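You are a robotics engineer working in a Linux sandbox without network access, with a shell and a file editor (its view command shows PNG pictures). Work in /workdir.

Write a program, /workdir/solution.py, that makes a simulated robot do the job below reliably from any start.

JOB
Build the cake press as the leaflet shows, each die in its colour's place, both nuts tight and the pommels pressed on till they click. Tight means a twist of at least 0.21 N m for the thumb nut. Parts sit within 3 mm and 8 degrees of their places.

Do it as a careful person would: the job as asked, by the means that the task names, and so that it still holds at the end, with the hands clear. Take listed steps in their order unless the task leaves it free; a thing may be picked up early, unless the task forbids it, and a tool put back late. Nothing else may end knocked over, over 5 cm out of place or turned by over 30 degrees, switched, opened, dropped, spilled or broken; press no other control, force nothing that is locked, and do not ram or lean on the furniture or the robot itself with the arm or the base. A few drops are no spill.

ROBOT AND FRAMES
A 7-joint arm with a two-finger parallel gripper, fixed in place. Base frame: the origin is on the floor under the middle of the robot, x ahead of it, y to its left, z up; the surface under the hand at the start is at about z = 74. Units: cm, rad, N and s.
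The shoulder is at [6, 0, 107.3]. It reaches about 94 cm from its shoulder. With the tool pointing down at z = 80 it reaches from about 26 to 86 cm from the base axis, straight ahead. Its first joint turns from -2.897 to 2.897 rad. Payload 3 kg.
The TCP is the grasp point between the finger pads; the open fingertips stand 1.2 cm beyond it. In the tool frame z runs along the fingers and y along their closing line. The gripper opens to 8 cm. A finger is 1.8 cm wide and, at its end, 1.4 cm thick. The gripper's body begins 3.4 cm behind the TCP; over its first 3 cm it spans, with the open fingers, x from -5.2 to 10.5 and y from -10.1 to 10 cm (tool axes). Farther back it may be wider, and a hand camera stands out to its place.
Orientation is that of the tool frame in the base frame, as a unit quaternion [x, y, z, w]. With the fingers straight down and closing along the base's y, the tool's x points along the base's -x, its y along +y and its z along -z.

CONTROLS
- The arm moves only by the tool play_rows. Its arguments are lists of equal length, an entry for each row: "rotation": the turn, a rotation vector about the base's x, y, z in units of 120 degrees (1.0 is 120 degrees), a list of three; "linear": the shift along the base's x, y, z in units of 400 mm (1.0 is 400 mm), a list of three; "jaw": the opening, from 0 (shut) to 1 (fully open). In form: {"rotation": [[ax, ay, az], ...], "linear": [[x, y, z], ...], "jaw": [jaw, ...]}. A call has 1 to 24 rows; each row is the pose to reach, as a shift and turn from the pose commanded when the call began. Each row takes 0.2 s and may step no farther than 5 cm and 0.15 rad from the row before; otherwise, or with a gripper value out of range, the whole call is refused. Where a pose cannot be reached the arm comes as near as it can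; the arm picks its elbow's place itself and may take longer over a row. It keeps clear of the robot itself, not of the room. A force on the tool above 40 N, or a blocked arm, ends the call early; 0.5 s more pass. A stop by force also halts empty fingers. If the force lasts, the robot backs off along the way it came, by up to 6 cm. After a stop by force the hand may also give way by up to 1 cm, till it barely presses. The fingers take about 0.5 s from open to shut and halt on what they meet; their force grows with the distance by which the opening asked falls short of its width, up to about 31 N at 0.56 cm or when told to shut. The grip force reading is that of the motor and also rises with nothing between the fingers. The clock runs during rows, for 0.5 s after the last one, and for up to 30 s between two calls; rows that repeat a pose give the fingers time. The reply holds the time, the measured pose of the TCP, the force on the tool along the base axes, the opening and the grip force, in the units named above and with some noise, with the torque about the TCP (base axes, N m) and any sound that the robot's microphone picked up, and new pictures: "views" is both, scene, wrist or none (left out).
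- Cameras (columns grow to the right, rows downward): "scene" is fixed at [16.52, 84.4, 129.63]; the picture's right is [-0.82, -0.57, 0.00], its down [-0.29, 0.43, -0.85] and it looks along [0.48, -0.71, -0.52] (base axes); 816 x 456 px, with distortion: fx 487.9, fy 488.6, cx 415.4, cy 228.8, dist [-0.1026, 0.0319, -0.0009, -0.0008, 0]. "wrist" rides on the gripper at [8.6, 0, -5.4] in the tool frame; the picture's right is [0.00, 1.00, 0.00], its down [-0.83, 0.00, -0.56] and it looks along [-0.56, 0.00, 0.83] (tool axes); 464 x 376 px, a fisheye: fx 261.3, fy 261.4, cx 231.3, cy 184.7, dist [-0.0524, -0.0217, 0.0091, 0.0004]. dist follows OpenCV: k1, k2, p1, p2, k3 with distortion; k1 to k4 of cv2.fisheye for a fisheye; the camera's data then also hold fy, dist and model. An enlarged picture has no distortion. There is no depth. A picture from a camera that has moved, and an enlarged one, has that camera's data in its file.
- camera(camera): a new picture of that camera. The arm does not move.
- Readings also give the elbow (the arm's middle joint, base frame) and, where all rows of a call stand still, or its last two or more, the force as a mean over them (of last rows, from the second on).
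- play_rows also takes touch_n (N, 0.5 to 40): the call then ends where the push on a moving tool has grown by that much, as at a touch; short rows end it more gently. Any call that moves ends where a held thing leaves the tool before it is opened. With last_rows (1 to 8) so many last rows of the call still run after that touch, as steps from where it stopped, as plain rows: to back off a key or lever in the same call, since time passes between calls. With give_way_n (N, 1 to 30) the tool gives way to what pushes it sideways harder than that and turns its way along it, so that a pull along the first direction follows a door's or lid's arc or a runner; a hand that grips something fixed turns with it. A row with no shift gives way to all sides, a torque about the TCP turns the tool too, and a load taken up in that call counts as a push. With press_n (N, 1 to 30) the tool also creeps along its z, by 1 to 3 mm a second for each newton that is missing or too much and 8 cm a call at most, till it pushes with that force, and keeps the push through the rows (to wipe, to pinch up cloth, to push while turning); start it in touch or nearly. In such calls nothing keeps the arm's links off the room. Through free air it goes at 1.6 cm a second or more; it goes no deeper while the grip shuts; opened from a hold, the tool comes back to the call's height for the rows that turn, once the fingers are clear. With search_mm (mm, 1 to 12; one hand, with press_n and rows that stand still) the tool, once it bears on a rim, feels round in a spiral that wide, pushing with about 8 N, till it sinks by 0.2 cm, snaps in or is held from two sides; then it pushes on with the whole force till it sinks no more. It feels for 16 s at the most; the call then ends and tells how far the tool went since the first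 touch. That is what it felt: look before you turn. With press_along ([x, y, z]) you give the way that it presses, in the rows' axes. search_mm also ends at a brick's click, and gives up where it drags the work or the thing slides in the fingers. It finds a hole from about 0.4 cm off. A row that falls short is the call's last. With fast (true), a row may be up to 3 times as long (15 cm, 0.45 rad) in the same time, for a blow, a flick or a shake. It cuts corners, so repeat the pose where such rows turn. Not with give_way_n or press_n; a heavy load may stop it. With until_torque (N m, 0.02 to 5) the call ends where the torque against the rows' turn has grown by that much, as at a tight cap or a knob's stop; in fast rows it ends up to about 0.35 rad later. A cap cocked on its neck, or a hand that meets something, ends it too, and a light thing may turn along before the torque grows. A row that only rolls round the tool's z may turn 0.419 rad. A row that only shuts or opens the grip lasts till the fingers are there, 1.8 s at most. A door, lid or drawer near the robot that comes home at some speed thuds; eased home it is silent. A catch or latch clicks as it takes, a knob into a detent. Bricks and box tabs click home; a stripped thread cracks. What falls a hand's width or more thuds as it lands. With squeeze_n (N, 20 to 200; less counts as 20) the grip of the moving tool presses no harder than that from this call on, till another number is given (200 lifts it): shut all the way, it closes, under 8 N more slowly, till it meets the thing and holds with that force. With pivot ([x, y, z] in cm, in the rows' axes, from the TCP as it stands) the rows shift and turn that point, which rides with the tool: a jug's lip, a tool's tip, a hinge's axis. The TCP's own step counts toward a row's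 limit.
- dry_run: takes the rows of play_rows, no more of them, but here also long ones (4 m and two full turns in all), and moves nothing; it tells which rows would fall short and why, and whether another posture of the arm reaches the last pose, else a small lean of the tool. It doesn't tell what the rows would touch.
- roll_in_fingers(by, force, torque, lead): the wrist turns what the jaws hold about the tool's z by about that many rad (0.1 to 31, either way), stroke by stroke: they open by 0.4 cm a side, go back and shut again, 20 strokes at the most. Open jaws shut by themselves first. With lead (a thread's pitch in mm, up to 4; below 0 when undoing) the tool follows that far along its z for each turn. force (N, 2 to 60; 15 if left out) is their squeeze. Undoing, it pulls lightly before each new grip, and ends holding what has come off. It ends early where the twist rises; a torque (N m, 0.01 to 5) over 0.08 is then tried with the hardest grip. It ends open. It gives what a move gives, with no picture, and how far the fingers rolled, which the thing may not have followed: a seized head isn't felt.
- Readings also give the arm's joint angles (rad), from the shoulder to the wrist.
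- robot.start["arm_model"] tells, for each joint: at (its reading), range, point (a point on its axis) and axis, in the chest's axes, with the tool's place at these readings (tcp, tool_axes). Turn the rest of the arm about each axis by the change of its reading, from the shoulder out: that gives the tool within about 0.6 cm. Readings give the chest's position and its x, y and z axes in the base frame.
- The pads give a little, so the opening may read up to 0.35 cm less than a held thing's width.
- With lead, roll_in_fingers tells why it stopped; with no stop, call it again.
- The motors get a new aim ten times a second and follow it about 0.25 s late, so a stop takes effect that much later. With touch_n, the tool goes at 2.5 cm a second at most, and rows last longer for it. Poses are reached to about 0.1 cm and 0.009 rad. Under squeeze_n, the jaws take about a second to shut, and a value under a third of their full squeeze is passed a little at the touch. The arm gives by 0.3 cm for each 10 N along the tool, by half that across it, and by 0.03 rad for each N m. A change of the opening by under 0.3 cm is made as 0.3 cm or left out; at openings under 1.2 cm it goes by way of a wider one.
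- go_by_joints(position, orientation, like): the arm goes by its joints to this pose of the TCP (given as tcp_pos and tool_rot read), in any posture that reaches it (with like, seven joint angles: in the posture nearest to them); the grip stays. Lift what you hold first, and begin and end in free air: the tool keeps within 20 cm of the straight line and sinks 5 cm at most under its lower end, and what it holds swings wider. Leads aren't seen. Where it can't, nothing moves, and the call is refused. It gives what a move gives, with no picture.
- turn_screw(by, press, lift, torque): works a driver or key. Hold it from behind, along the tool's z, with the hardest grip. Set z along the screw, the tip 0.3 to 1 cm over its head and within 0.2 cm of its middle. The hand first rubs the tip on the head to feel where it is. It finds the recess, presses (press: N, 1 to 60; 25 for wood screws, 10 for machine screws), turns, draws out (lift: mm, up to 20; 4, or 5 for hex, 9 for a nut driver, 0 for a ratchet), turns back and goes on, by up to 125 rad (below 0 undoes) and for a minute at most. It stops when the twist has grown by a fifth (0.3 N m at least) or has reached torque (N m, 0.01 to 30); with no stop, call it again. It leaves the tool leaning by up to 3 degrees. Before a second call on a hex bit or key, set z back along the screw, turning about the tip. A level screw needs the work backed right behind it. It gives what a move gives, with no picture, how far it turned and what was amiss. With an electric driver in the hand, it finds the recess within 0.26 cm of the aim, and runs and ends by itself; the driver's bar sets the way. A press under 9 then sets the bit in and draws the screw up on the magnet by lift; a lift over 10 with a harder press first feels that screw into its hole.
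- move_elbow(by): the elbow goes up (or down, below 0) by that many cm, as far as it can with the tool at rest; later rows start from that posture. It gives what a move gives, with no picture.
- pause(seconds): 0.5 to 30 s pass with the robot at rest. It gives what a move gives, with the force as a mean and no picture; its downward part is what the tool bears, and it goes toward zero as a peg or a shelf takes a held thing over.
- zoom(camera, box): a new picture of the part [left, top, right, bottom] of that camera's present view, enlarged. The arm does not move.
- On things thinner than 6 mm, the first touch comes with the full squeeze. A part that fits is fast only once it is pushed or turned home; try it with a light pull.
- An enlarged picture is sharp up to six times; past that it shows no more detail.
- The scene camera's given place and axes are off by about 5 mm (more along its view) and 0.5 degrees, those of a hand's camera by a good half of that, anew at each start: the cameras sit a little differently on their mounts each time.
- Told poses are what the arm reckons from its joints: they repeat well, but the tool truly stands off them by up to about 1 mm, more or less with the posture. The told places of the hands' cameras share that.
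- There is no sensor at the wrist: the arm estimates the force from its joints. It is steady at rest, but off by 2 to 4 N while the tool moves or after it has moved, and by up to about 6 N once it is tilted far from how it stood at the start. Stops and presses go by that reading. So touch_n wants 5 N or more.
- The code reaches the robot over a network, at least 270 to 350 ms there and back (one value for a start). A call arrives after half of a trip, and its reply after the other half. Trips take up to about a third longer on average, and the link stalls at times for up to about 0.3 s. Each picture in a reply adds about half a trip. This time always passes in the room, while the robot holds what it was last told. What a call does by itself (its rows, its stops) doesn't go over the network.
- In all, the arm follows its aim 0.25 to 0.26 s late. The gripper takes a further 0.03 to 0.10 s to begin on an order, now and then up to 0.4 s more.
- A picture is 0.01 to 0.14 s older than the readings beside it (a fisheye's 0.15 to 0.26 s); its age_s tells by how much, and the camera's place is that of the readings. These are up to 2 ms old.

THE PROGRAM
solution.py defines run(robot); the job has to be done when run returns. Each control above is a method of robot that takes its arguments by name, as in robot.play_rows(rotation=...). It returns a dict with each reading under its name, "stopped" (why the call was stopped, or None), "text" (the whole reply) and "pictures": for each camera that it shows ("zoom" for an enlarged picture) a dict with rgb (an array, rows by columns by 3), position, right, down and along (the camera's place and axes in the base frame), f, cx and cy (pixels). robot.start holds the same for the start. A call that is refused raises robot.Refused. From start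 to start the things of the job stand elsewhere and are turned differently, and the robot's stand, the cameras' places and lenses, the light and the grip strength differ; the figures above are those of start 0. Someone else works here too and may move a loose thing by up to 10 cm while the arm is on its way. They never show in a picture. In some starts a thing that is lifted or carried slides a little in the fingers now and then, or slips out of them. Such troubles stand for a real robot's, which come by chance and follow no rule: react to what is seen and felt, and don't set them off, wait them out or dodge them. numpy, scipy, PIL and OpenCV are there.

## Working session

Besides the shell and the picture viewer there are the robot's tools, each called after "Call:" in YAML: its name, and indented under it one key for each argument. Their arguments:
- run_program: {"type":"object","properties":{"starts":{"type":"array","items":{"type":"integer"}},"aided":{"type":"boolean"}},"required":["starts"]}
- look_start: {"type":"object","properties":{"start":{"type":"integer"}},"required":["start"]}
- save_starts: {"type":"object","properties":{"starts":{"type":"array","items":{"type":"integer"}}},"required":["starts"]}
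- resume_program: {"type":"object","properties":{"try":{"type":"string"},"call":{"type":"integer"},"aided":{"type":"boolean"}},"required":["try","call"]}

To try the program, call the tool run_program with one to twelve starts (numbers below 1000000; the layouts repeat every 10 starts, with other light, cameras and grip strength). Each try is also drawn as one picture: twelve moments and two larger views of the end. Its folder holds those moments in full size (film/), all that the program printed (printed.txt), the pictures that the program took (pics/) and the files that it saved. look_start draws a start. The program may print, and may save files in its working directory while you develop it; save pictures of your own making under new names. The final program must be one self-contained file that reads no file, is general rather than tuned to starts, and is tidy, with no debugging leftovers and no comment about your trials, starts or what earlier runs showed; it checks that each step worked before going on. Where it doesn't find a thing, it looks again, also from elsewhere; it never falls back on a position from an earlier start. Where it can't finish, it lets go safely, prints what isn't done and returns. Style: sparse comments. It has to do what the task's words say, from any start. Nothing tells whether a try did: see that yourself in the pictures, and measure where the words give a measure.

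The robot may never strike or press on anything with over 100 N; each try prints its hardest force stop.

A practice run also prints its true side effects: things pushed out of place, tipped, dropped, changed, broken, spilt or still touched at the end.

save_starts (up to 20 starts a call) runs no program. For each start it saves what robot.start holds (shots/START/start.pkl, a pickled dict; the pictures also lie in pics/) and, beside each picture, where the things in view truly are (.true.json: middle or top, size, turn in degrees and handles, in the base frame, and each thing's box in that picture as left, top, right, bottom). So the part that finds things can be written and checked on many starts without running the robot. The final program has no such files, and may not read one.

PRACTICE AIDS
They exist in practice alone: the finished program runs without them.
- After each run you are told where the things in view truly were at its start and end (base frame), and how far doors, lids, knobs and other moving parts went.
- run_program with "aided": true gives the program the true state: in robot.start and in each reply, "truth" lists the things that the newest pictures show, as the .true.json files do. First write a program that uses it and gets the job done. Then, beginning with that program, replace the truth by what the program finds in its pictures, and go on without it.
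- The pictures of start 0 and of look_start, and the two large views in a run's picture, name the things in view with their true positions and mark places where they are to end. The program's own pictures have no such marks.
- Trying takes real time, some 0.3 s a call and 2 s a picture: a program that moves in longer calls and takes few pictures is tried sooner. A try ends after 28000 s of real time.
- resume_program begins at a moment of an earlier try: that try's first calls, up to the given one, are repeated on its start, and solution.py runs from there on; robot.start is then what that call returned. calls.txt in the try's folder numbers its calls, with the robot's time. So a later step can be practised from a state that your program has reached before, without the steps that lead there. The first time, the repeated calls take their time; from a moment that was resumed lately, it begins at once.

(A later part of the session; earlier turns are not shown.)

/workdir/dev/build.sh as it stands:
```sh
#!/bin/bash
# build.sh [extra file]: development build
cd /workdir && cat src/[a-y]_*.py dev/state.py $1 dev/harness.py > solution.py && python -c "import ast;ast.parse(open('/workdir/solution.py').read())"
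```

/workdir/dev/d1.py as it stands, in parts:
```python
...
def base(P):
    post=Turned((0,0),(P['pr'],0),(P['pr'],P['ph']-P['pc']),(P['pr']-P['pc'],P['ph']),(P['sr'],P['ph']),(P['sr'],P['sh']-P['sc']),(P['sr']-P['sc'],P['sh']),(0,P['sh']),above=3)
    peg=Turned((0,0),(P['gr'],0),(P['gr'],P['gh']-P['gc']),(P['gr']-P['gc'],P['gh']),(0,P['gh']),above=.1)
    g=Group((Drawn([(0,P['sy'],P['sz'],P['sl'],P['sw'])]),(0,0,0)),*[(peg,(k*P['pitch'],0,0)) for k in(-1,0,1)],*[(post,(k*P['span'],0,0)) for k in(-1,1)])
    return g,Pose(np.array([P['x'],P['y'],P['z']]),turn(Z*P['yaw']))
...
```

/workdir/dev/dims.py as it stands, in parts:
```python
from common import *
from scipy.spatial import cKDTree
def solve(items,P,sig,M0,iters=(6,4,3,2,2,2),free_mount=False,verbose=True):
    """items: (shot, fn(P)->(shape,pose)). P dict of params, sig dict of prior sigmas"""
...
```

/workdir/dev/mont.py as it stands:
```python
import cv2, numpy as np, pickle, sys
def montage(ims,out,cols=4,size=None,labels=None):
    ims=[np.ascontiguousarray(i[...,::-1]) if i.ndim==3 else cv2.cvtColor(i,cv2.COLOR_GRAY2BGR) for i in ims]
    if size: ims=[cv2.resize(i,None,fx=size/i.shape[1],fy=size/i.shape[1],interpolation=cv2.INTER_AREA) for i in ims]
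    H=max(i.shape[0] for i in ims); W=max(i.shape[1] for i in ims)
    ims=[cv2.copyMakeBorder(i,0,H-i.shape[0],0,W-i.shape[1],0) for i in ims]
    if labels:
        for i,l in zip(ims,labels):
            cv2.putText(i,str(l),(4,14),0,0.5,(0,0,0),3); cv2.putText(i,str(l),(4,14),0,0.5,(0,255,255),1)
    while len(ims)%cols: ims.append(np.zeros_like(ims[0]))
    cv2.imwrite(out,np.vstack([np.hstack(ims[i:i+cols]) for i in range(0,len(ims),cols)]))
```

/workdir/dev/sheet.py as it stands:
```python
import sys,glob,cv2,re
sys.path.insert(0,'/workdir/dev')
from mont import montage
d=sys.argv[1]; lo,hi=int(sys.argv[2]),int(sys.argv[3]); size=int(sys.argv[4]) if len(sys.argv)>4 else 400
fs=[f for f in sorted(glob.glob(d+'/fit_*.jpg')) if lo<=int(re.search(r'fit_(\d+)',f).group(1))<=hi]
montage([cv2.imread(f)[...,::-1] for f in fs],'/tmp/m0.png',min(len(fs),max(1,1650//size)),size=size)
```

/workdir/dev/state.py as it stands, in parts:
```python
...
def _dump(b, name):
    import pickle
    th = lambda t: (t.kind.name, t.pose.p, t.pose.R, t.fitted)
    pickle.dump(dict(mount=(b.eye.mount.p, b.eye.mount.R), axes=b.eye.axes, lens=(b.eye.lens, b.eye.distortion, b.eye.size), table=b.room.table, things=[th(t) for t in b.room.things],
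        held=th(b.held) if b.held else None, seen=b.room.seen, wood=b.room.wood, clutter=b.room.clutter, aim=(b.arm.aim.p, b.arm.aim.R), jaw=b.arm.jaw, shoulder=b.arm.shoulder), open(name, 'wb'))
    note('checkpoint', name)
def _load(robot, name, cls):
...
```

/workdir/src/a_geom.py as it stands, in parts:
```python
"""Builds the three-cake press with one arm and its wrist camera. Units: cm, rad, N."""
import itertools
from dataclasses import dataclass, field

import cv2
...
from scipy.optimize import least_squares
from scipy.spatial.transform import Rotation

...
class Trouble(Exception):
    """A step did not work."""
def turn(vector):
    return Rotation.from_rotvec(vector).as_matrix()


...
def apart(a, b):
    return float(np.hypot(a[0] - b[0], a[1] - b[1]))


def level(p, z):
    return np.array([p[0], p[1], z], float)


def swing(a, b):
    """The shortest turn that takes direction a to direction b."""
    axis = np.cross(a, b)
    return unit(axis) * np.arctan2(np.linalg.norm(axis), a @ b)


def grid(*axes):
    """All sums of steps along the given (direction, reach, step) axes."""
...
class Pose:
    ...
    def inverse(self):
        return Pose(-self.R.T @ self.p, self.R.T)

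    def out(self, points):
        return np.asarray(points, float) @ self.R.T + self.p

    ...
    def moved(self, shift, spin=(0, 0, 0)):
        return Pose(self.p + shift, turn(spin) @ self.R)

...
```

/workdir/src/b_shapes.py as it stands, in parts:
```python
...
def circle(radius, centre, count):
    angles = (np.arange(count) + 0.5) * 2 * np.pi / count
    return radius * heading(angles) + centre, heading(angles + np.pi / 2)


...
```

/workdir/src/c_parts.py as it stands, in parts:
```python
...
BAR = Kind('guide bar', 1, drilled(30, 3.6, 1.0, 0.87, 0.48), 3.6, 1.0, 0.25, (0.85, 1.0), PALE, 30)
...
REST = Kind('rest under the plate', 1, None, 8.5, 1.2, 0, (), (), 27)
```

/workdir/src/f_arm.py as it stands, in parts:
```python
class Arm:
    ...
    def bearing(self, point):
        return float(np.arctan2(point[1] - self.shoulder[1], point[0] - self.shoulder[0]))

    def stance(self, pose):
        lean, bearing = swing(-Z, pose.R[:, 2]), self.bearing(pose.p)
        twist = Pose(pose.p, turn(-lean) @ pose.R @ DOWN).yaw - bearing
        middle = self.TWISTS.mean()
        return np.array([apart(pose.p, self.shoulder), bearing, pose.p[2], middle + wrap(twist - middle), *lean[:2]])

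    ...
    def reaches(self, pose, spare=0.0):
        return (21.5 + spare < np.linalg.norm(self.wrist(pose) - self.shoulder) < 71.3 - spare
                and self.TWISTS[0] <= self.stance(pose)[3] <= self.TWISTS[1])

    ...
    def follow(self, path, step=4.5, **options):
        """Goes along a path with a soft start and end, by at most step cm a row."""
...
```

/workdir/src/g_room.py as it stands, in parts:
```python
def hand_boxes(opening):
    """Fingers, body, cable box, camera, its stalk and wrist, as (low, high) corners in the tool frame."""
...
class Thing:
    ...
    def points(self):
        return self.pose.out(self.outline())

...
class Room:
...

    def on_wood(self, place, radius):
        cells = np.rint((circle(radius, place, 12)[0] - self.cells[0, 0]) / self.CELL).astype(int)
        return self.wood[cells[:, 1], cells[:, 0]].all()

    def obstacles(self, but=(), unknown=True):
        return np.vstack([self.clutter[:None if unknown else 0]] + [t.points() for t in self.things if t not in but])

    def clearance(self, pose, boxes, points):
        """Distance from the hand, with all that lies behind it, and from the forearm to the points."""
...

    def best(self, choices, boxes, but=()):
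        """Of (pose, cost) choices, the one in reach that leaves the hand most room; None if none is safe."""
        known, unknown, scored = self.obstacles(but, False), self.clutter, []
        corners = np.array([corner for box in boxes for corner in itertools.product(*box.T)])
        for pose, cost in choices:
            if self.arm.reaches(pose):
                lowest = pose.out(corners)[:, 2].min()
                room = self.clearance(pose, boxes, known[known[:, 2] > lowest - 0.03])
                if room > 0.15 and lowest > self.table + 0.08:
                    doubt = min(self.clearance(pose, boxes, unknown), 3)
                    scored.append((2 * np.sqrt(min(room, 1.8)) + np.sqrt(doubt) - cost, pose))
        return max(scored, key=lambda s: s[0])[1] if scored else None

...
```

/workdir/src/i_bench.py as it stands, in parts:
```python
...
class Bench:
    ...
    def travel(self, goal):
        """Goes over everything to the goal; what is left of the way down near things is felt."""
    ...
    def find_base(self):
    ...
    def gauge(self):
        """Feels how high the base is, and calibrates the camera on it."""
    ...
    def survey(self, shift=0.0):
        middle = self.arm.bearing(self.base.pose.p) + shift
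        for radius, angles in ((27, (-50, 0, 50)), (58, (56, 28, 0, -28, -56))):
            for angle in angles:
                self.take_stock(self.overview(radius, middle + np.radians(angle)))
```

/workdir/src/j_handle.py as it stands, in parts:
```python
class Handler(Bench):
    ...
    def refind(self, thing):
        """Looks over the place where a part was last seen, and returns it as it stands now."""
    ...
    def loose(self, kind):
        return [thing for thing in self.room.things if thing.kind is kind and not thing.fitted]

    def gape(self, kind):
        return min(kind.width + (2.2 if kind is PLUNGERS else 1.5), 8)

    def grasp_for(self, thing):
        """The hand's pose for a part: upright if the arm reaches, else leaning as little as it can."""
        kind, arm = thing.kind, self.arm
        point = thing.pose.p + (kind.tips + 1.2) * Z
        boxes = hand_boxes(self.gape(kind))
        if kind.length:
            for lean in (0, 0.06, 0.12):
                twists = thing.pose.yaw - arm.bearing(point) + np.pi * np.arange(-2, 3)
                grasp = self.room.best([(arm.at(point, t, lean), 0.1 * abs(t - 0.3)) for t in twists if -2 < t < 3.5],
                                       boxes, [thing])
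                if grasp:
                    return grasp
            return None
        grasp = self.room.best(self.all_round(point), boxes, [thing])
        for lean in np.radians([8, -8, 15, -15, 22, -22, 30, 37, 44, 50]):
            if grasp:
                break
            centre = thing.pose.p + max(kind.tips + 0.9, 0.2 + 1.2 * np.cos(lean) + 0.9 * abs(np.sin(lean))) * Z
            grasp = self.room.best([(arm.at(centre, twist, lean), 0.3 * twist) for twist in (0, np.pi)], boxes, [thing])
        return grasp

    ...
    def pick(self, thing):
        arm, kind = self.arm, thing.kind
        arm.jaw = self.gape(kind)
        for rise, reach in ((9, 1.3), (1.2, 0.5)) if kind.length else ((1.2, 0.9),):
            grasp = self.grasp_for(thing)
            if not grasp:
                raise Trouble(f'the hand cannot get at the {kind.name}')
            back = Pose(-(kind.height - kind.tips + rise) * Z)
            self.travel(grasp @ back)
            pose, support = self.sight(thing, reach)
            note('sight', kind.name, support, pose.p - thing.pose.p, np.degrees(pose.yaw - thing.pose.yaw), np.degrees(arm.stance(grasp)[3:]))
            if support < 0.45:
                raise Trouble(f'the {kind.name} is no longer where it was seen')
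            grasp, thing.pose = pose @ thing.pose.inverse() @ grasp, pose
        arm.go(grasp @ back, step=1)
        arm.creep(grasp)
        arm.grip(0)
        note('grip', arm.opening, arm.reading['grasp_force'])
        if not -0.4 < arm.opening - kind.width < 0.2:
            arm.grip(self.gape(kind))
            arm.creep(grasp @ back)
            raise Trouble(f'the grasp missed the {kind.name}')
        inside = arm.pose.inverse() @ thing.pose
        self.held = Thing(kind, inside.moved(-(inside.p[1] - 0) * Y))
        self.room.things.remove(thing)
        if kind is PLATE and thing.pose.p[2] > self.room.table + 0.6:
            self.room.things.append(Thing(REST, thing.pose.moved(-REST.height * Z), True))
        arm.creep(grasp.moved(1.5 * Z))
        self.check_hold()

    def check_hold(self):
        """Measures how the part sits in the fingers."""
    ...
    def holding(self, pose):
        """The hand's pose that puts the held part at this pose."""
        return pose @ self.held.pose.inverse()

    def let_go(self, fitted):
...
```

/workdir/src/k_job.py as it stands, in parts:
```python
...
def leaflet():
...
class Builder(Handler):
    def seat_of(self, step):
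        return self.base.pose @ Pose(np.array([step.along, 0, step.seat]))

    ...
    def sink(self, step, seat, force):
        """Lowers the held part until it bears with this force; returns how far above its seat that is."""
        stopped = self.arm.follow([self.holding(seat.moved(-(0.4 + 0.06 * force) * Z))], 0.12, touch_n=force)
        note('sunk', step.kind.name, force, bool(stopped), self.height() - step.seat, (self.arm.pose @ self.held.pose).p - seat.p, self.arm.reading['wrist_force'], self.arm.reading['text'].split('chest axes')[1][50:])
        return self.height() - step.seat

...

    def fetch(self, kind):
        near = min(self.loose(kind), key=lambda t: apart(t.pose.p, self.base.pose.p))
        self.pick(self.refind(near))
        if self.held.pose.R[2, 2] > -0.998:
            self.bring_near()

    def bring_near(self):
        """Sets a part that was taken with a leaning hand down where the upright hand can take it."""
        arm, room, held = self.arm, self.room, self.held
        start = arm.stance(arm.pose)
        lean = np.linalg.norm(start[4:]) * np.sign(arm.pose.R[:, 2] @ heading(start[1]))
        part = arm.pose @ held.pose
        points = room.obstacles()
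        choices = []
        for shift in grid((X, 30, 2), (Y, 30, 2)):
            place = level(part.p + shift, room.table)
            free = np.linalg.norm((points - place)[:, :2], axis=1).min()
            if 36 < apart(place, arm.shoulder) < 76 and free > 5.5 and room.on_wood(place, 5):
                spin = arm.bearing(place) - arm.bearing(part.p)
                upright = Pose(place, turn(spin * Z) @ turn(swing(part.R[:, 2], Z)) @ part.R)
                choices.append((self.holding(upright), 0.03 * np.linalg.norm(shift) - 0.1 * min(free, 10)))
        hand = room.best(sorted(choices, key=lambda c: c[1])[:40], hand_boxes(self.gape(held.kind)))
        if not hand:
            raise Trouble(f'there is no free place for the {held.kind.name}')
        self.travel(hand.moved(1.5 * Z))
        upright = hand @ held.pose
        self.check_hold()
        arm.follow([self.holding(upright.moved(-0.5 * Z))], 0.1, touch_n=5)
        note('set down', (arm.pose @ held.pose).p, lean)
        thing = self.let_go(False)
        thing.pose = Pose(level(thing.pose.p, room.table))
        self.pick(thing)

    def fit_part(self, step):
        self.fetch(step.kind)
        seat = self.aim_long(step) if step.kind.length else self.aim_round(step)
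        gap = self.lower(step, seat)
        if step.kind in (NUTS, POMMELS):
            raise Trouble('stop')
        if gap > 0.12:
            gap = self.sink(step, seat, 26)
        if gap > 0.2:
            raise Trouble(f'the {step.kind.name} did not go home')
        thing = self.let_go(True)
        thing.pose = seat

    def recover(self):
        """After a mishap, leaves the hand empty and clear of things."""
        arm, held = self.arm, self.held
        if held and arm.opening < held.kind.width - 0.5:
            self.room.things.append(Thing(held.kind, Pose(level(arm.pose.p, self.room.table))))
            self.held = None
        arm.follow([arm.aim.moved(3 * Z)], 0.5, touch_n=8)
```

```bash
cd /workdir && python - <<'E'
s=open('src/a_geom.py').read()
s=s.replace("from scipy.spatial.transform import Rotation","from scipy.spatial import cKDTree\nfrom scipy.spatial.transform import Rotation")
open('src/a_geom.py','w').write(s)

s=open('src/g_room.py').read()
s=s.replace('''    def on_wood(self, place, radius):
        cells = np.rint((circle(radius, place, 12)[0] - self.cells[0, 0]) / self.CELL).astype(int)
        return self.wood[cells[:, 1], cells[:, 0]].all()

    def obstacles(self, but=(), unknown=True):
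        return np.vstack([self.clutter[:None if unknown else 0]] + [t.points() for t in self.things if t not in but])
''','''    def open_table(self):
        """A function that tells how far points lie from all things and from the rim of the wood."""
        rim = self.cells[ndimage.binary_dilation(self.wood) & ~self.wood]
        tree = cKDTree(np.vstack([rim, self.obstacles()])[:, :2])

        def distance(points):
            cells = np.rint((points - self.cells[0, 0]) / self.CELL).astype(int)
            return (tree.query(points[:, :2])[0] * self.wood[cells[:, 1], cells[:, 0]]).min()

        return distance

    def obstacles(self, but=(), unknown=True):
        return np.vstack([self.clutter[:None if unknown else 0]] + [t.points() for t in self.things if t not in but])

    @contextmanager
    def imagining(self, added, removed=()):
        things, self.things = self.things, [t for t in self.things if t not in removed] + added
        yield
        self.things = things
''')
open('src/g_room.py','w').write(s)
s=open('src/a_geom.py').read()
s=s.replace("import itertools\n","import itertools\nfrom contextlib import contextmanager\n")
open('src/a_geom.py','w').write(s)

s=open('src/j_handle.py').read()
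s=s.replace("thing.pose.moved(-REST.height * Z), True))","thing.pose.moved(-REST.height * Z)))")
open('src/j_handle.py','w').write(s)

s=open('src/k_job.py').read()
old=s[s.index("    def fetch(self"):s.index("    def fit_part(self")]
new='''    def fetch(self, kind):
        near = min(self.loose(kind), key=lambda t: apart(t.pose.p, self.base.pose.p))
        self.pick(self.refind(near))
        if self.held.pose.R[2, 2] > -0.998:
            self.pick(self.park())

    def press_before(self, kind):
        """The press as it will stand when the last part of this kind is fetched."""
        steps = leaflet()
        last = max(i for i, step in enumerate(steps) if step.kind is kind)
        return [Thing(step.kind, self.seat_of(step), True) for step in steps[:last]]

    def park(self):
        """Stands the held part on a free place nearby, from which the upright hand can take it in its turn."""
        arm, room, held = self.arm, self.room, self.held
        part = arm.pose @ held.pose
        part = Pose(level(part.p, room.table), turn(swing(part.R[:, 2], Z)) @ part.R)
        free, outline, choices = room.open_table(), held.outline()[::3], []
        for shift in grid((X, 33, 1.5), (Y, 33, 1.5)):
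            if 33 < apart(part.p + shift, arm.shoulder) < 75:
                for spin in (0, -0.2, 0.2, -0.5, 0.5) if held.kind.length else (0,):
                    pose = part.moved(shift, (arm.bearing(part.p + shift) - arm.bearing(part.p) + spin) * Z)
                    gap = free(pose.out(outline))
                    if gap > 1.5:
                        choices.append((0.1 * np.linalg.norm(shift) + abs(spin) - min(gap, 5), pose))
        boxes = hand_boxes(self.gape(held.kind))
        for margin, (_, pose) in itertools.product((1.5, 0.3), sorted(choices, key=lambda c: c[0])[:300]):
            hand = self.holding(pose)
            with room.imagining(self.press_before(held.kind)):
                if arm.reaches(hand) and room.clearance(hand, boxes, room.obstacles()) > margin:
                    break
        else:
            raise Trouble(f'there is no free place for the {held.kind.name}')
        self.travel(hand.moved(1.5 * Z))
        self.check_hold()
        arm.follow([self.holding(pose.moved(-0.7 * Z))], 0.1, touch_n=5)
        note('set down', (arm.pose @ held.pose).p, part.p, margin)
        thing = self.let_go(False)
        thing.pose = Pose(level(thing.pose.p, room.table), turn(thing.pose.yaw * Z))
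        return thing

    def make_room(self):
        """Moves the parts aside that the growing press would keep the hand from."""
        kinds = list(dict.fromkeys(step.kind for step in leaflet()))
        for i, kind in enumerate(kinds):
            for thing in self.loose(kind):
                gone = [t for earlier in kinds[:i] for t in self.loose(earlier)]
                with self.room.imagining(self.press_before(kind), gone):
                    hemmed_in = not self.grasp_for(thing, 0.8)
                if hemmed_in:
                    note('make room', kind.name, thing.pose.p)
                    self.pick(self.refind(thing))
                    self.park()

'''
s=s.replace(old,new)
s=s.replace('''        stopped = self.arm.follow([self.holding(seat.moved(-(0.4 + 0.06 * force) * Z))], 0.12, touch_n=force)
''','''        goal = self.holding(seat.moved(-(0.4 + 0.06 * force) * Z))
        stopped = self.arm.follow([goal], max(0.12, self.arm.aim.gap(goal)[0] / 23.5 * (force > 10)), touch_n=force)
''').replace(", self.arm.reading['text'].split('chest axes')[1][50:])",")")
open('src/k_job.py','w').write(s)

s=open('src/j_handle.py').read()
s=s.replace("def grasp_for(self, thing):","def grasp_for(self, thing, margin=0.15):")
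s=s.replace("boxes, [thing])","boxes, [thing], margin)")
open('src/j_handle.py','w').write(s)
s=open('src/g_room.py').read()
s=s.replace("def best(self, choices, boxes, but=()):","def best(self, choices, boxes, but=(), margin=0.15):").replace("if room > 0.15 and","if room > margin and")
open('src/g_room.py','w').write(s)
E
cat > dev/t_job.py <<'E'

RESUME = ('/workdir/runs/011_start0/state01.pkl', 1)
ROOM = True
def run(robot):
    if RESUME:
        b = _load(robot, RESUME[0], Builder)
    else:
        b = Builder(robot)
        b.find_base(); b.gauge(); b.survey()
    if ROOM or not RESUME: b.make_room()
    for i, step in enumerate(leaflet()):
        if RESUME and i < RESUME[1]: continue
        _dump(b, f'state{i:02d}.pkl')
        for attempt in range(3):
            try: b.fit_part(step); break
            except Trouble as e:
                note('TROUBLE', e); _dump(b, 'trouble.pkl'); robot.camera(camera='scene')
                if b.held and b.arm.opening > b.held.kind.width - 0.5: return
                b.recover()
        else: return
E
dev/build.sh dev/t_job.py
cat > dev/off.py <<'E'
# offline: load a state without a robot
import sys; sys.path.insert(0,'/workdir/dev')
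from common import *
exec(open('/workdir/dev/state.py').read())
def note(*a): print(*a)
class Fake:
    def __init__(s, name):
        d=pickle.load(open(name,'rb'))
        s.start=dict(tcp_pos=d['aim'][0], tool_rot=Rotation.from_matrix(d['aim'][1]).as_quat(), opening=d['jaw'])
def load(name): return _load(Fake(name), name, Builder)
E
python - <<'E'
exec(open('/workdir/dev/off.py').read())
import time
b=load('/workdir/runs/011_start0/state01.pkl')
kinds = list(dict.fromkeys(step.kind for step in leaflet()))
t0=time.time()
for i, kind in enumerate(kinds):
    for thing in b.loose(kind):
        gone = [t for earlier in kinds[:i] for t in b.loose(earlier)]
        with b.room.imagining(b.press_before(kind), gone):
            g=b.grasp_for(thing, 0.8)
        print(kind.name, thing.pose.p.round(1), None if g is None else np.degrees(b.arm.stance(g)[3:]).round(0))
print(time.time()-t0)
bar=b.loose(BAR)[0]; g=b.grasp_for(bar); b.held=Thing(BAR,g.inverse()@bar.pose); b.room.things.remove(bar)
b.arm.reading=dict(tcp_pos=g.p,tool_rot=Rotation.from_matrix(g.R).as_quat(),opening=3.6)
def tr(p): print('go',p.p,np.degrees(b.arm.stance(p)[3]),time.time()-t0); raise SystemExit
b.travel=tr; t0=time.time(); b.park()
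E
```

```text
red die [79.4 44.1 73.9] [180.  15. -26.]
yellow die [39.2 42.6 73.9] [15.  0. -0.]
green die [33.3 16.8 74. ] [15.  0. -0.]
tube [62.8 30.4 74. ] [15.  0. -0.]
tube [62.2 39.7 74. ] [15.  0. -0.]
tube [52.2 36.5 73.9] [15.  0. -0.]
plunger [ 48.2 -33.6  74. ] [15.  0. -0.]
plunger [ 65.3 -23.3  74. ] [15.  0. -0.]
plunger [ 59.8 -15.3  74. ] [-5.  0. -0.]
guide bar [48.   5.4 74. ] None
bush [ 50.6 -15.9  74. ] [15.  0. -0.]
bush [ 55.3 -27.4  74. ] [15.  0. -0.]
bush [ 80.2 -11.1  74. ] [10.  0. -0.]
thumb nut [50.8 43.4 74. ] [15.  0. -0.]
thumb nut [79.  26.2 74. ] [-75.   0.  -0.]
pommel [ 76.5 -25.3  73.9] [15.  0. -0.]
pommel [ 67.4 -39.6  73.9] [-20.   0.  -0.]
pommel [ 79.2 -33.5  74. ] [ 0. -3. -7.]
0.6073853969573975
go [44.99540094  3.94446774 76.95      ] 76.58629163152472 0.7176539897918701
```

Call:
resume_program:
  try: "011_start0"
  call: 91

```text
start 0: the program ran to its end; ended at 690 s after 271 calls; force stops 0; side effects: cp bush2 is still touched; picture: runs/019_start0/film.png
truly, at the start (base frame, cm): press base middle [59.4, 6.5, 79.1], turned -95.0 degrees; bed plate middle [73.3, 0.0, 75.6], turned -87.0 degrees; guide bar middle [48.0, 5.5, 74.5], turned 83.0 degrees; yellow pattern die middle [39.5, 42.6, 74.8], turned 155.0 degrees; forming tube middle [52.6, 36.4, 75.7], turned -101.0 degrees; plunger middle [65.3, -23.6, 78.6], turned 165.0 degrees; guide bush middle [55.3, -27.7, 74.9], turned -119.0 degrees; red pattern die middle [79.7, 43.9, 74.8], turned 19.0 degrees; forming tube middle [63.1, 30.4, 75.7], turned 12.0 degrees; plunger middle [59.8, -15.5, 78.6], turned 20.0 degrees; guide bush middle [80.3, -11.4, 74.9], turned -107.0 degrees; green pattern die middle [33.5, 16.7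, 74.8], turned -57.0 degrees; forming tube middle [62.4, 39.7, 75.7], turned 26.0 degrees; plunger middle [48.2, -33.8, 78.6], turned 166.0 degrees; guide bush middle [50.7, -16.1, 74.9], turned -150.0 degrees; black pommel middle [76.6, -25.6, 75.4], turned -15.0 degrees
truly, at the end (base frame, cm): press base middle [59.4, 6.5, 79.1], turned -95.0 degrees; bed plate middle [59.5, 6.5, 76.0], turned -95.0 degrees; guide bar middle [59.4, 6.6, 82.3], turned 85.0 degrees; forming tube middle [60.1, 14.2, 77.3], turned 149.0 degrees; plunger middle [60.2, 14.2, 81.9], turned -157.0 degrees; guide bush middle [55.3, -27.7, 74.9], turned -119.0 degrees; forming tube middle [59.6, 6.4, 77.3], turned -9.0 degrees; plunger middle [59.6, 6.5, 81.9], turned 65.0 degrees; guide bush middle [80.3, -11.4, 74.9], turned -107.0 degrees; forming tube middle [58.7, -1.3, 77.3], turned 27.0 degrees; plunger middle [58.8, -1.3, 81.8], turned -152.0 degrees; guide bush middle [59.6, 6.4, 83.7], turned -105.0 degrees; black pommel middle [76.6, -25.6, 75.4], turned -15.0 degrees; black pommel middle [67.4, -39.9, 75.4], turned 117.0 degrees; thumb nut middle [51.2, 43.4, 74.8], turned -63.0 degrees; thumb nut middle [79.2, 26.0, 74.8], turned -98.0 degrees
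```

```bash
cd /workdir && cut -c1-200 runs/019_start0/log.txt | awk 'NR<12 || NR>88'; tail -8 runs/019_start0/raw.txt | cut -c1-250; python dev/sheet.py runs/019_start0 238 275 400
```

```text
#0 make room guide bar [47.995 5.444 74]
#5 sight guide bar 0.996 [0.141 0.026 -0.018] -0.555 [76.441 0 -0]
#8 sight guide bar 0.936 [0.011 -0.011 0.016] -0.028 [75.876 0 -0]
#11 grip 3.58 31
#13 hold guide bar 0.978 [-0.021 -0.013 1.49] [0.036 -0.013 -0.012] [0.042 0.249 -0.107] 3.58
#16 hold guide bar 0.961 [-0.026 -0.009 1.492] [-0.004 0.003 0.002] [0.018 -0.029 0.025] 3.58
#17 set down [44.963 4.052 74.018] [47.975 5.554 74] 1.5
#19 checkpoint state01.pkl
#25 sight red die 0.848 [0.157 -0.017 0.044] -0 [180 15.45 -25.715]
#28 grip 4.26 31.5
#30 hold red die 0.929 [-0.918 -0.024 1.509] [0.004 -0.024 -0.015] [0.175 0.4 0] 4.26
#242 hold guide bar 0.972 [0.009 -0.01 1.449] [0.021 -0.01 -0.031] [-0.005 0.149 0.076] 3.58
#245 hold guide bar 0.921 [0.013 -0.008 1.452] [0.005 0.002 0.003] [-0.066 -0.17 -0.088] 3.58
#248 sunk guide bar 6 True 0.018 [-0.004 0.02 0.018] [0.8 -1 -0.7]
#250 checkpoint state11.pkl
#256 sight bush 0.932 [0.074 -0.086 -0.016] 0 [15 0 -0]
#259 grip 2.5 31.2
#261 hold bush 0.98 [0.034 -0.019 2.107] [0.016 -0.019 -0.006] [0.224 0.111 -0] 2.5
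#263 target bush 0.942 [0.012 0.287 0.043] 21.482
#266 hold bush 0.97 [0.042 -0.014 2.104] [0.008 0.005 -0.003] [-0.146 0.115 -0] 2.5
#269 sunk bush 6 True 1.036 [-0.009 0.009 0.993] [0.4 0.6 1.9]
#270 sunk bush 26 True 0.236 [0.064 -0.023 0.193] [-1 0.7 3.4]
#270 TROUBLE the bush did not go home
#270 checkpoint trouble.pkl
#271 end 806.776 13.323
#264 play_rows 4 {} 672 [59.62 6.61 90.61] [0.7 0.9 0.3] 2.5 31.5 [0.349 0.227 -0.225 2.251 0.08 0.672 -0.463] None
#265 play_rows 3 {'touch_n': 8} 673.4 [59.62 6.61 89.51] [0.4 0.4 1.6] 2.5 30.9 [0.346 0.248 -0.22 2.255 0.087 0.648 -0.469] None
#266 zoom 0 {'camera': 'wrist'} None
#267 play_rows 2 {} 675.2 [59.62 6.61 88.92] [0.7 0.5 1.1] 2.5 30.6 [0.34 0.258 -0.216 2.262 0.099 0.621 -0.478] None
#268 play_rows 24 {'touch_n': 6} 680.9 [59.65 6.62 86.06] [0.2 1 1.4] 2.5 30.9 [0.37 0.325 -0.239 2.262 0.15 0.56 -0.513] None
#269 play_rows 24 {'touch_n': 6} 684.4 [59.63 6.64 84.89] [0.4 0.6 1.9] 2.5 31.5 [0.363 0.351 -0.23 2.26 0.161 0.536 -0.522] stopped in row 13: the force on the tool changed by as much as was asked; the commanded pose now lies on the row's line, as f
#270 play_rows 24 {'touch_n': 26} 688.9 [59.7 6.62 84.09] [-1 0.7 3.4] 2.48 30.7 [0.361 0.372 -0.227 2.257 0.159 0.517 -0.517] stopped in row 18: the force on the tool changed by as much as was asked; the commanded pose now lies on the row's line, as
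#271 camera 0 {'camera': 'scene'} None
```

View /tmp/m0.png

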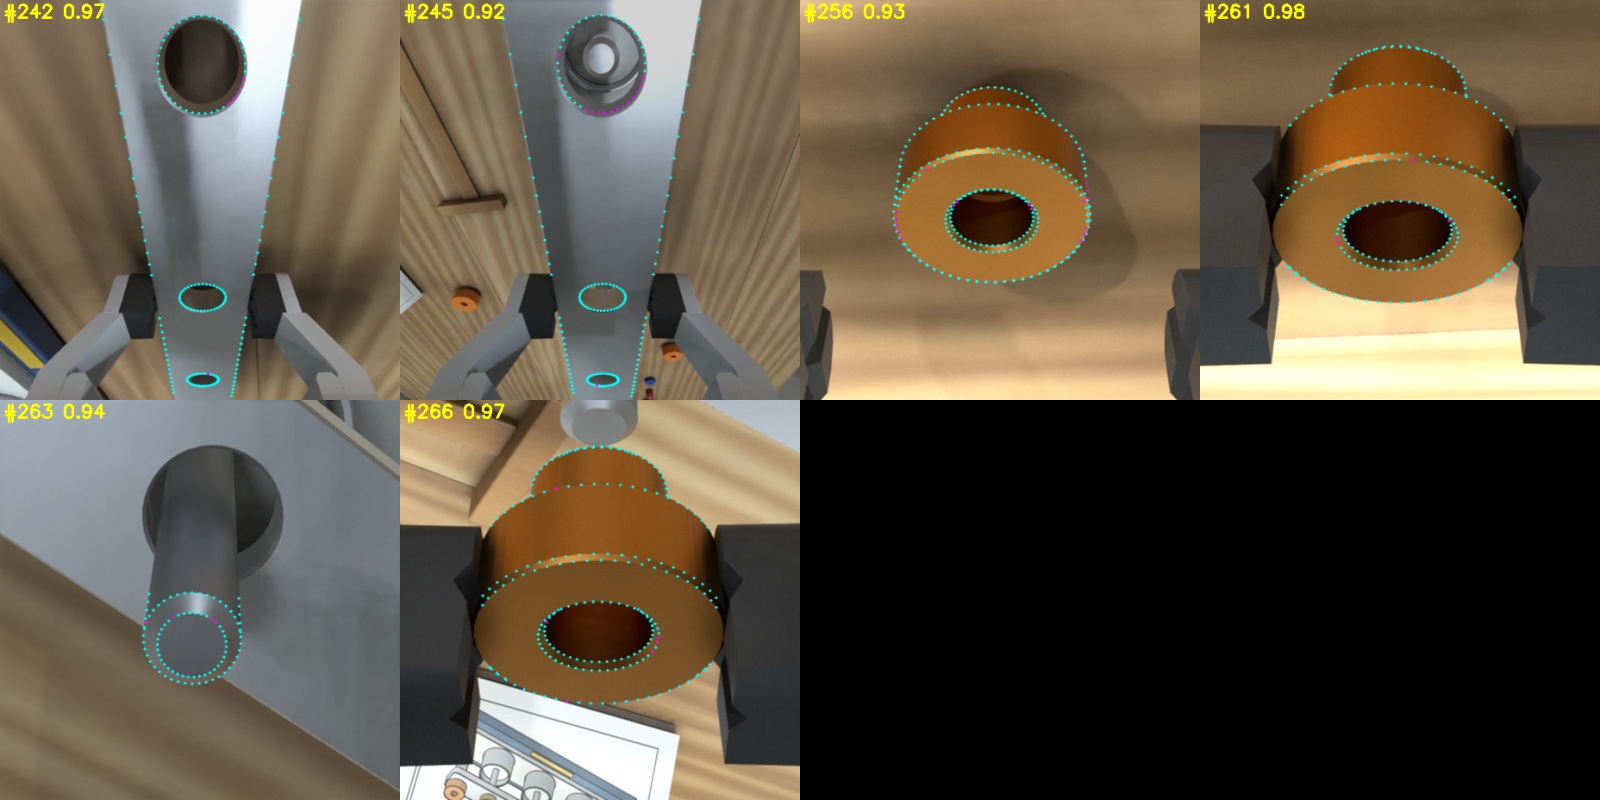

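```bash
cd /workdir && cat src/k_job.py | sed -n 1,75p; grep -n "" runs/019_start0/log.txt | grep -E "sunk|target|TROUBLE|checkpoint" | cut -c1-150
```

```text
@dataclass
class Step:
    """One part going on; heights are those of its underside over the base's top."""
    kind: Kind
    along: float
    seat: float
    entry: float
    target: object = None
    target_at: float = 0.0


def leaflet():
    stations, stem_top = (0, -PITCH, PITCH), RED.height + PLUNGERS.height
    bar_top = SHOULDER + BAR.height
    return [Step(PLATE, 0, 0, STUD_TOP),
            *(Step(kind, x, 0, PLATE.height, PEG) for kind, x in zip((RED, YELLOW, GREEN), stations)),
            *(Step(TUBES, x, 0, RED.height, DIE_TOP) for x in stations),
            *(Step(PLUNGERS, x, RED.height, TUBES.height, TUBE_TOP) for x in stations),
            Step(BAR, 0, SHOULDER, stem_top),
            *(Step(BUSHES, x, bar_top - 1.0, stem_top, STEM_TOP, RED.height) for x in stations),
            *(Step(NUTS, x, bar_top, STUD_TOP, STUD) for x in (-SPAN, SPAN)),
            *(Step(POMMELS, x, stem_top - 1.5, stem_top, STEM_TOP, RED.height) for x in stations)]


class Builder(Handler):

    def seat_of(self, step):
        return self.base.pose @ Pose(np.array([step.along, 0, step.seat]))

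    def turned_for(self, step):
        """The held part's pose on its seat, turned so that the hand has most room."""
        seat, held = self.seat_of(step), self.held
        if held.kind.length:
            choices = [seat.moved(0, spin * Z) for spin in (0, np.pi)]
        else:
            choices = [seat.moved(0, spin * Z) for spin in np.radians(np.arange(0, 360, 5))]
        hands = [self.holding(pose) for pose in choices]
        twists = [self.arm.stance(hand)[3] for hand in hands]
        boxes = hand_boxes(min(held.kind.width + 1.2, 8))
        but = [t for t in self.room.things if t.fitted and t.covers(seat.p, 0)]
        hand = self.room.best([(h, 0.1 * abs(t - 0.3) + 0.2 * (t > 2.9)) for h, t in zip(hands, twists)], boxes, but)
        if not hand:
            raise Trouble(f'the hand has no room to fit the {held.kind.name}')
        return hand @ held.pose

    def aim_round(self, step):
        """Measures, from just beside it, where a round part has to go."""
        seat = self.turned_for(step)
        hand = self.holding(seat.moved((step.entry - step.seat + 2.5) * Z))
        hand = hand.moved(-4.5 * hand.R[:, 0])
        self.travel(self.room.lifted(hand, self.boxes(), self.room.obstacles(unknown=False), 2.0))
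        target = self.base.pose @ Pose(np.array([step.along, 0, step.target_at]))
        centre = level(target.p, self.base.pose.p[2] + step.entry)
        view = self.eye.look(ball(centre, min(step.target.radius, step.kind.width / 2) + 0.9), self.load())
        pose, support = search(view, step.target, target, [0.5, 0.5, 0.05, 0, 0, 0], [(X, 0.45), (Y, 0.45)], 0.04)
        note('target', step.kind.name, support, self.base.pose.R.T @ (pose.p - target.p), np.degrees(self.arm.stance(hand)[3]))
        if support < 0.4:
            raise Trouble(f'the seat of the {step.kind.name} is not as expected')
        return seat.moved(pose.p - target.p)

    def aim_long(self, step):
        return self.turned_for(step)

    def height(self):
        return (self.arm.pose @ self.held.pose).p[2] - self.base.pose.p[2]

    def sink(self, step, seat, force):
        """Lowers the held part until it bears with this force; returns how far above its seat that is."""
        goal = self.holding(seat.moved(-(0.4 + 0.06 * force) * Z))
        stopped = self.arm.follow([goal], max(0.12, self.arm.aim.gap(goal)[0] / 23.5 * (force > 10)), touch_n=force)
        note('sunk', step.kind.name, force, bool(stopped), self.height() - step.seat, (self.arm.pose @ self.held.pose).p - seat.p, self.arm.reading['wrist_force'])
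        return self.height() - step.seat

8:#19 checkpoint state01.pkl
17:#47 target red die 1 [0.033 0.062 0.082] 17.34
19:#52 sunk red die 6 True 0.011 [0.054 0.038 -0.071] [1 0.6 0.8]
20:#54 checkpoint state02.pkl
24:#66 target yellow die 0.951 [0.071 0.013 0.089] -68.215
26:#71 sunk yellow die 6 True 0.016 [0.038 0.037 -0.073] [0.1 0.7 2.1]
27:#73 checkpoint state03.pkl
31:#85 target green die 0.917 [0.047 0.047 0.066] 49.497
33:#90 sunk green die 6 True 0.012 [0.069 -0.032 -0.054] [-0.1 0.5 1.5]
34:#92 checkpoint state04.pkl
38:#104 target tube 0.755 [0.053 0.107 -0.038] 15.116
40:#109 sunk tube 6 True -0.098 [-0.001 -0.001 -0.06] [-0.1 0.4 2.1]
41:#111 checkpoint state05.pkl
45:#123 target tube 0.826 [0.08 0.055 -0.045] -66.878
47:#128 sunk tube 6 True -0.035 [0.036 0.012 0.01] [1 0.1 2.5]
48:#130 checkpoint state06.pkl
52:#143 target tube 0.935 [0.024 0.088 -0.057] 48.137
54:#148 sunk tube 6 True -0.064 [0.02 0.028 -0.007] [-0.5 0.8 2.7]
55:#150 checkpoint state07.pkl
59:#163 target plunger 0.782 [0.046 0.131 -0.081] 16.013
61:#168 sunk plunger 6 True 1.43 [0.022 -0.039 1.511] [0.6 0.2 2.1]
62:#169 sunk plunger 26 True 0.041 [0.134 0.008 0.121] [-0.2 0.6 4.3]
63:#171 checkpoint state08.pkl
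67:#184 target plunger 0.746 [0.053 0.116 -0.061] 17.416
69:#189 sunk plunger 6 True 1.521 [0.041 0.011 1.582] [0.1 0.5 2.2]
70:#190 sunk plunger 26 True 0.02 [0.065 0.046 0.082] [-0.4 -0.4 3.6]
71:#192 checkpoint state09.pkl
75:#205 target plunger 0.703 [0.043 0.022 0.027] 16.578
77:#210 sunk plunger 6 True 1.247 [0.1 0.004 1.22] [0.9 -0.1 2]
78:#211 sunk plunger 26 True -0.003 [0.064 -0.019 -0.03] [-1 0 4]
79:#213 checkpoint state10.pkl
84:#227 TROUBLE the arm was stopped: stopped in row 4: the held thing left the tool; the commanded pose is now the measured one
85:#227 checkpoint trouble.pkl
91:#248 sunk guide bar 6 True 0.018 [-0.004 0.02 0.018] [0.8 -1 -0.7]
92:#250 checkpoint state11.pkl
96:#263 target bush 0.942 [0.012 0.287 0.043] 21.482
98:#269 sunk bush 6 True 1.036 [-0.009 0.009 0.993] [0.4 0.6 1.9]
99:#270 sunk bush 26 True 0.236 [0.064 -0.023 0.193] [-1 0.7 3.4]
100:#270 TROUBLE the bush did not go home
101:#270 checkpoint trouble.pkl
```

```bash
cd /workdir && sed -n 78,92p runs/019_start0/log.txt | cut -c1-200; sed -n 222,232p runs/019_start0/raw.txt | cut -c1-220; grep -A16 "^#227" runs/019_start0/texts.txt; grep -i -E "sound|heard|click|thud" runs/019_start0/texts.txt | sort | uniq -c
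```

```text
#211 sunk plunger 26 True -0.003 [0.064 -0.019 -0.03] [-1 0 4]
#213 checkpoint state10.pkl
#218 sight guide bar 1 [0.213 0.175 0.017] -0.006 [76.248 0 -0]
#221 sight guide bar 0.914 [-0.013 -0.016 -0.021] 0.003 [76.018 0 -0]
#224 grip 3.58 31.3
#226 hold guide bar 0.966 [-0.035 -0.007 1.467] [0.009 -0.007 0.012] [0.019 0.16 0.117] 3.58
#227 TROUBLE the arm was stopped: stopped in row 4: the held thing left the tool; the commanded pose is now the measured one
#227 checkpoint trouble.pkl
#234 sight guide bar 0.984 [-0.074 0.007 -0.026] -0.335 [76.039 0 -0]
#237 sight guide bar 0.918 [0.003 -0.019 -0.004] -0.016 [75.682 0 -0]
#240 grip 3.58 30.7
#242 hold guide bar 0.972 [0.009 -0.01 1.449] [0.021 -0.01 -0.031] [-0.005 0.149 0.076] 3.58
#245 hold guide bar 0.921 [0.013 -0.008 1.452] [0.005 0.002 0.003] [-0.066 -0.17 -0.088] 3.58
#248 sunk guide bar 6 True 0.018 [-0.004 0.02 0.018] [0.8 -1 -0.7]
#250 checkpoint state11.pkl
#222 play_rows 1 {} 592.3 [44.94 4.03 77.33] [0.3 0.6 1.5] 5.08 0.1 [0.585 0.335 -0.339 2.674 0.661 0.187 -1.822] None
#223 play_rows 4 {'touch_n': 8} 593.9 [44.92 4.01 75.44] [1.1 0.1 1.9] 5.08 0.1 [0.508 0.401 -0.244 2.646 0.738 0.134 -1.874] None
#224 play_rows 4 {} 595.8 [44.91 4.01 75.45] [1.1 -0.2 1.9] 3.58 31.3 [0.508 0.401 -0.244 2.648 0.738 0.134 -1.874] None
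#225 play_rows 4 {'touch_n': 8} 597.4 [44.94 4.03 76.92] [1.4 0.8 -2.6] 3.58 31.2 [0.562 0.349 -0.314 2.667 0.67 0.176 -1.831] None
#226 zoom 0 {'camera': 'wrist'} None
#227 play_rows 10 {} 599.4 [46.41 4.27 85.15] [-0.6 0.4 1.2] 0 23.6 [0.836 0.07 -0.707 2.704 0.113 0.391 -1.407] stopped in row 4: the held thing left the tool; the commanded pose is now the measured one
#228 camera 0 {'camera': 'scene'} None
#229 play_rows 7 {'touch_n': 8} 602.1 [46.4 4.24 88.16] [-0.7 0.6 0.5] 0 23.8 [0.817 -0.054 -0.728 2.707 -0.082 0.48 -1.271] None
#230 play_rows 13 {} 605.6 [37.48 3.34 100.99] [0.3 0.3 1.2] 0 24.3 [0.396 -0.703 -0.307 2.857 -0.239 0.972 0.194] None
#231 zoom 0 {'camera': 'wrist'} None
#232 play_rows 12 {} 609.8 [45.27 4.03 86.54] [-0.3 0 1.8] 5.05 0.1 [0.806 -0.026 -0.714 2.747 -0.044 0.414 -1.299] None
#227 play_rows
clock: 599.4
tcp_pos: [46.41, 4.27, 85.15]
tool_rot: [-0.657, 0.754, 0.0, -0.003]
wrist_force: [-0.6, 0.4, 1.2]
ft_torque: [-0.25, -0.02, -0.19]
opening: 0.0
grasp_force: 23.6
joint angles: [0.836, 0.07, -0.707, 2.704, 0.113, 0.391, -1.407]
elbow: [15.69, 2.7, 138.41]
joints allow a turn about the tool's z of: [4.189, -2.269]
chest position: [0.0, -0.02, 107.29]
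chest axes: [[1.0, 0.0, 0.0], [0.0, 1.0, 0.0], [0.0, 0.0, 1.0]]
stopped in row 4: the held thing left the tool; the commanded pose is now the measured one
#228 camera
taken
#229 play_rows
```

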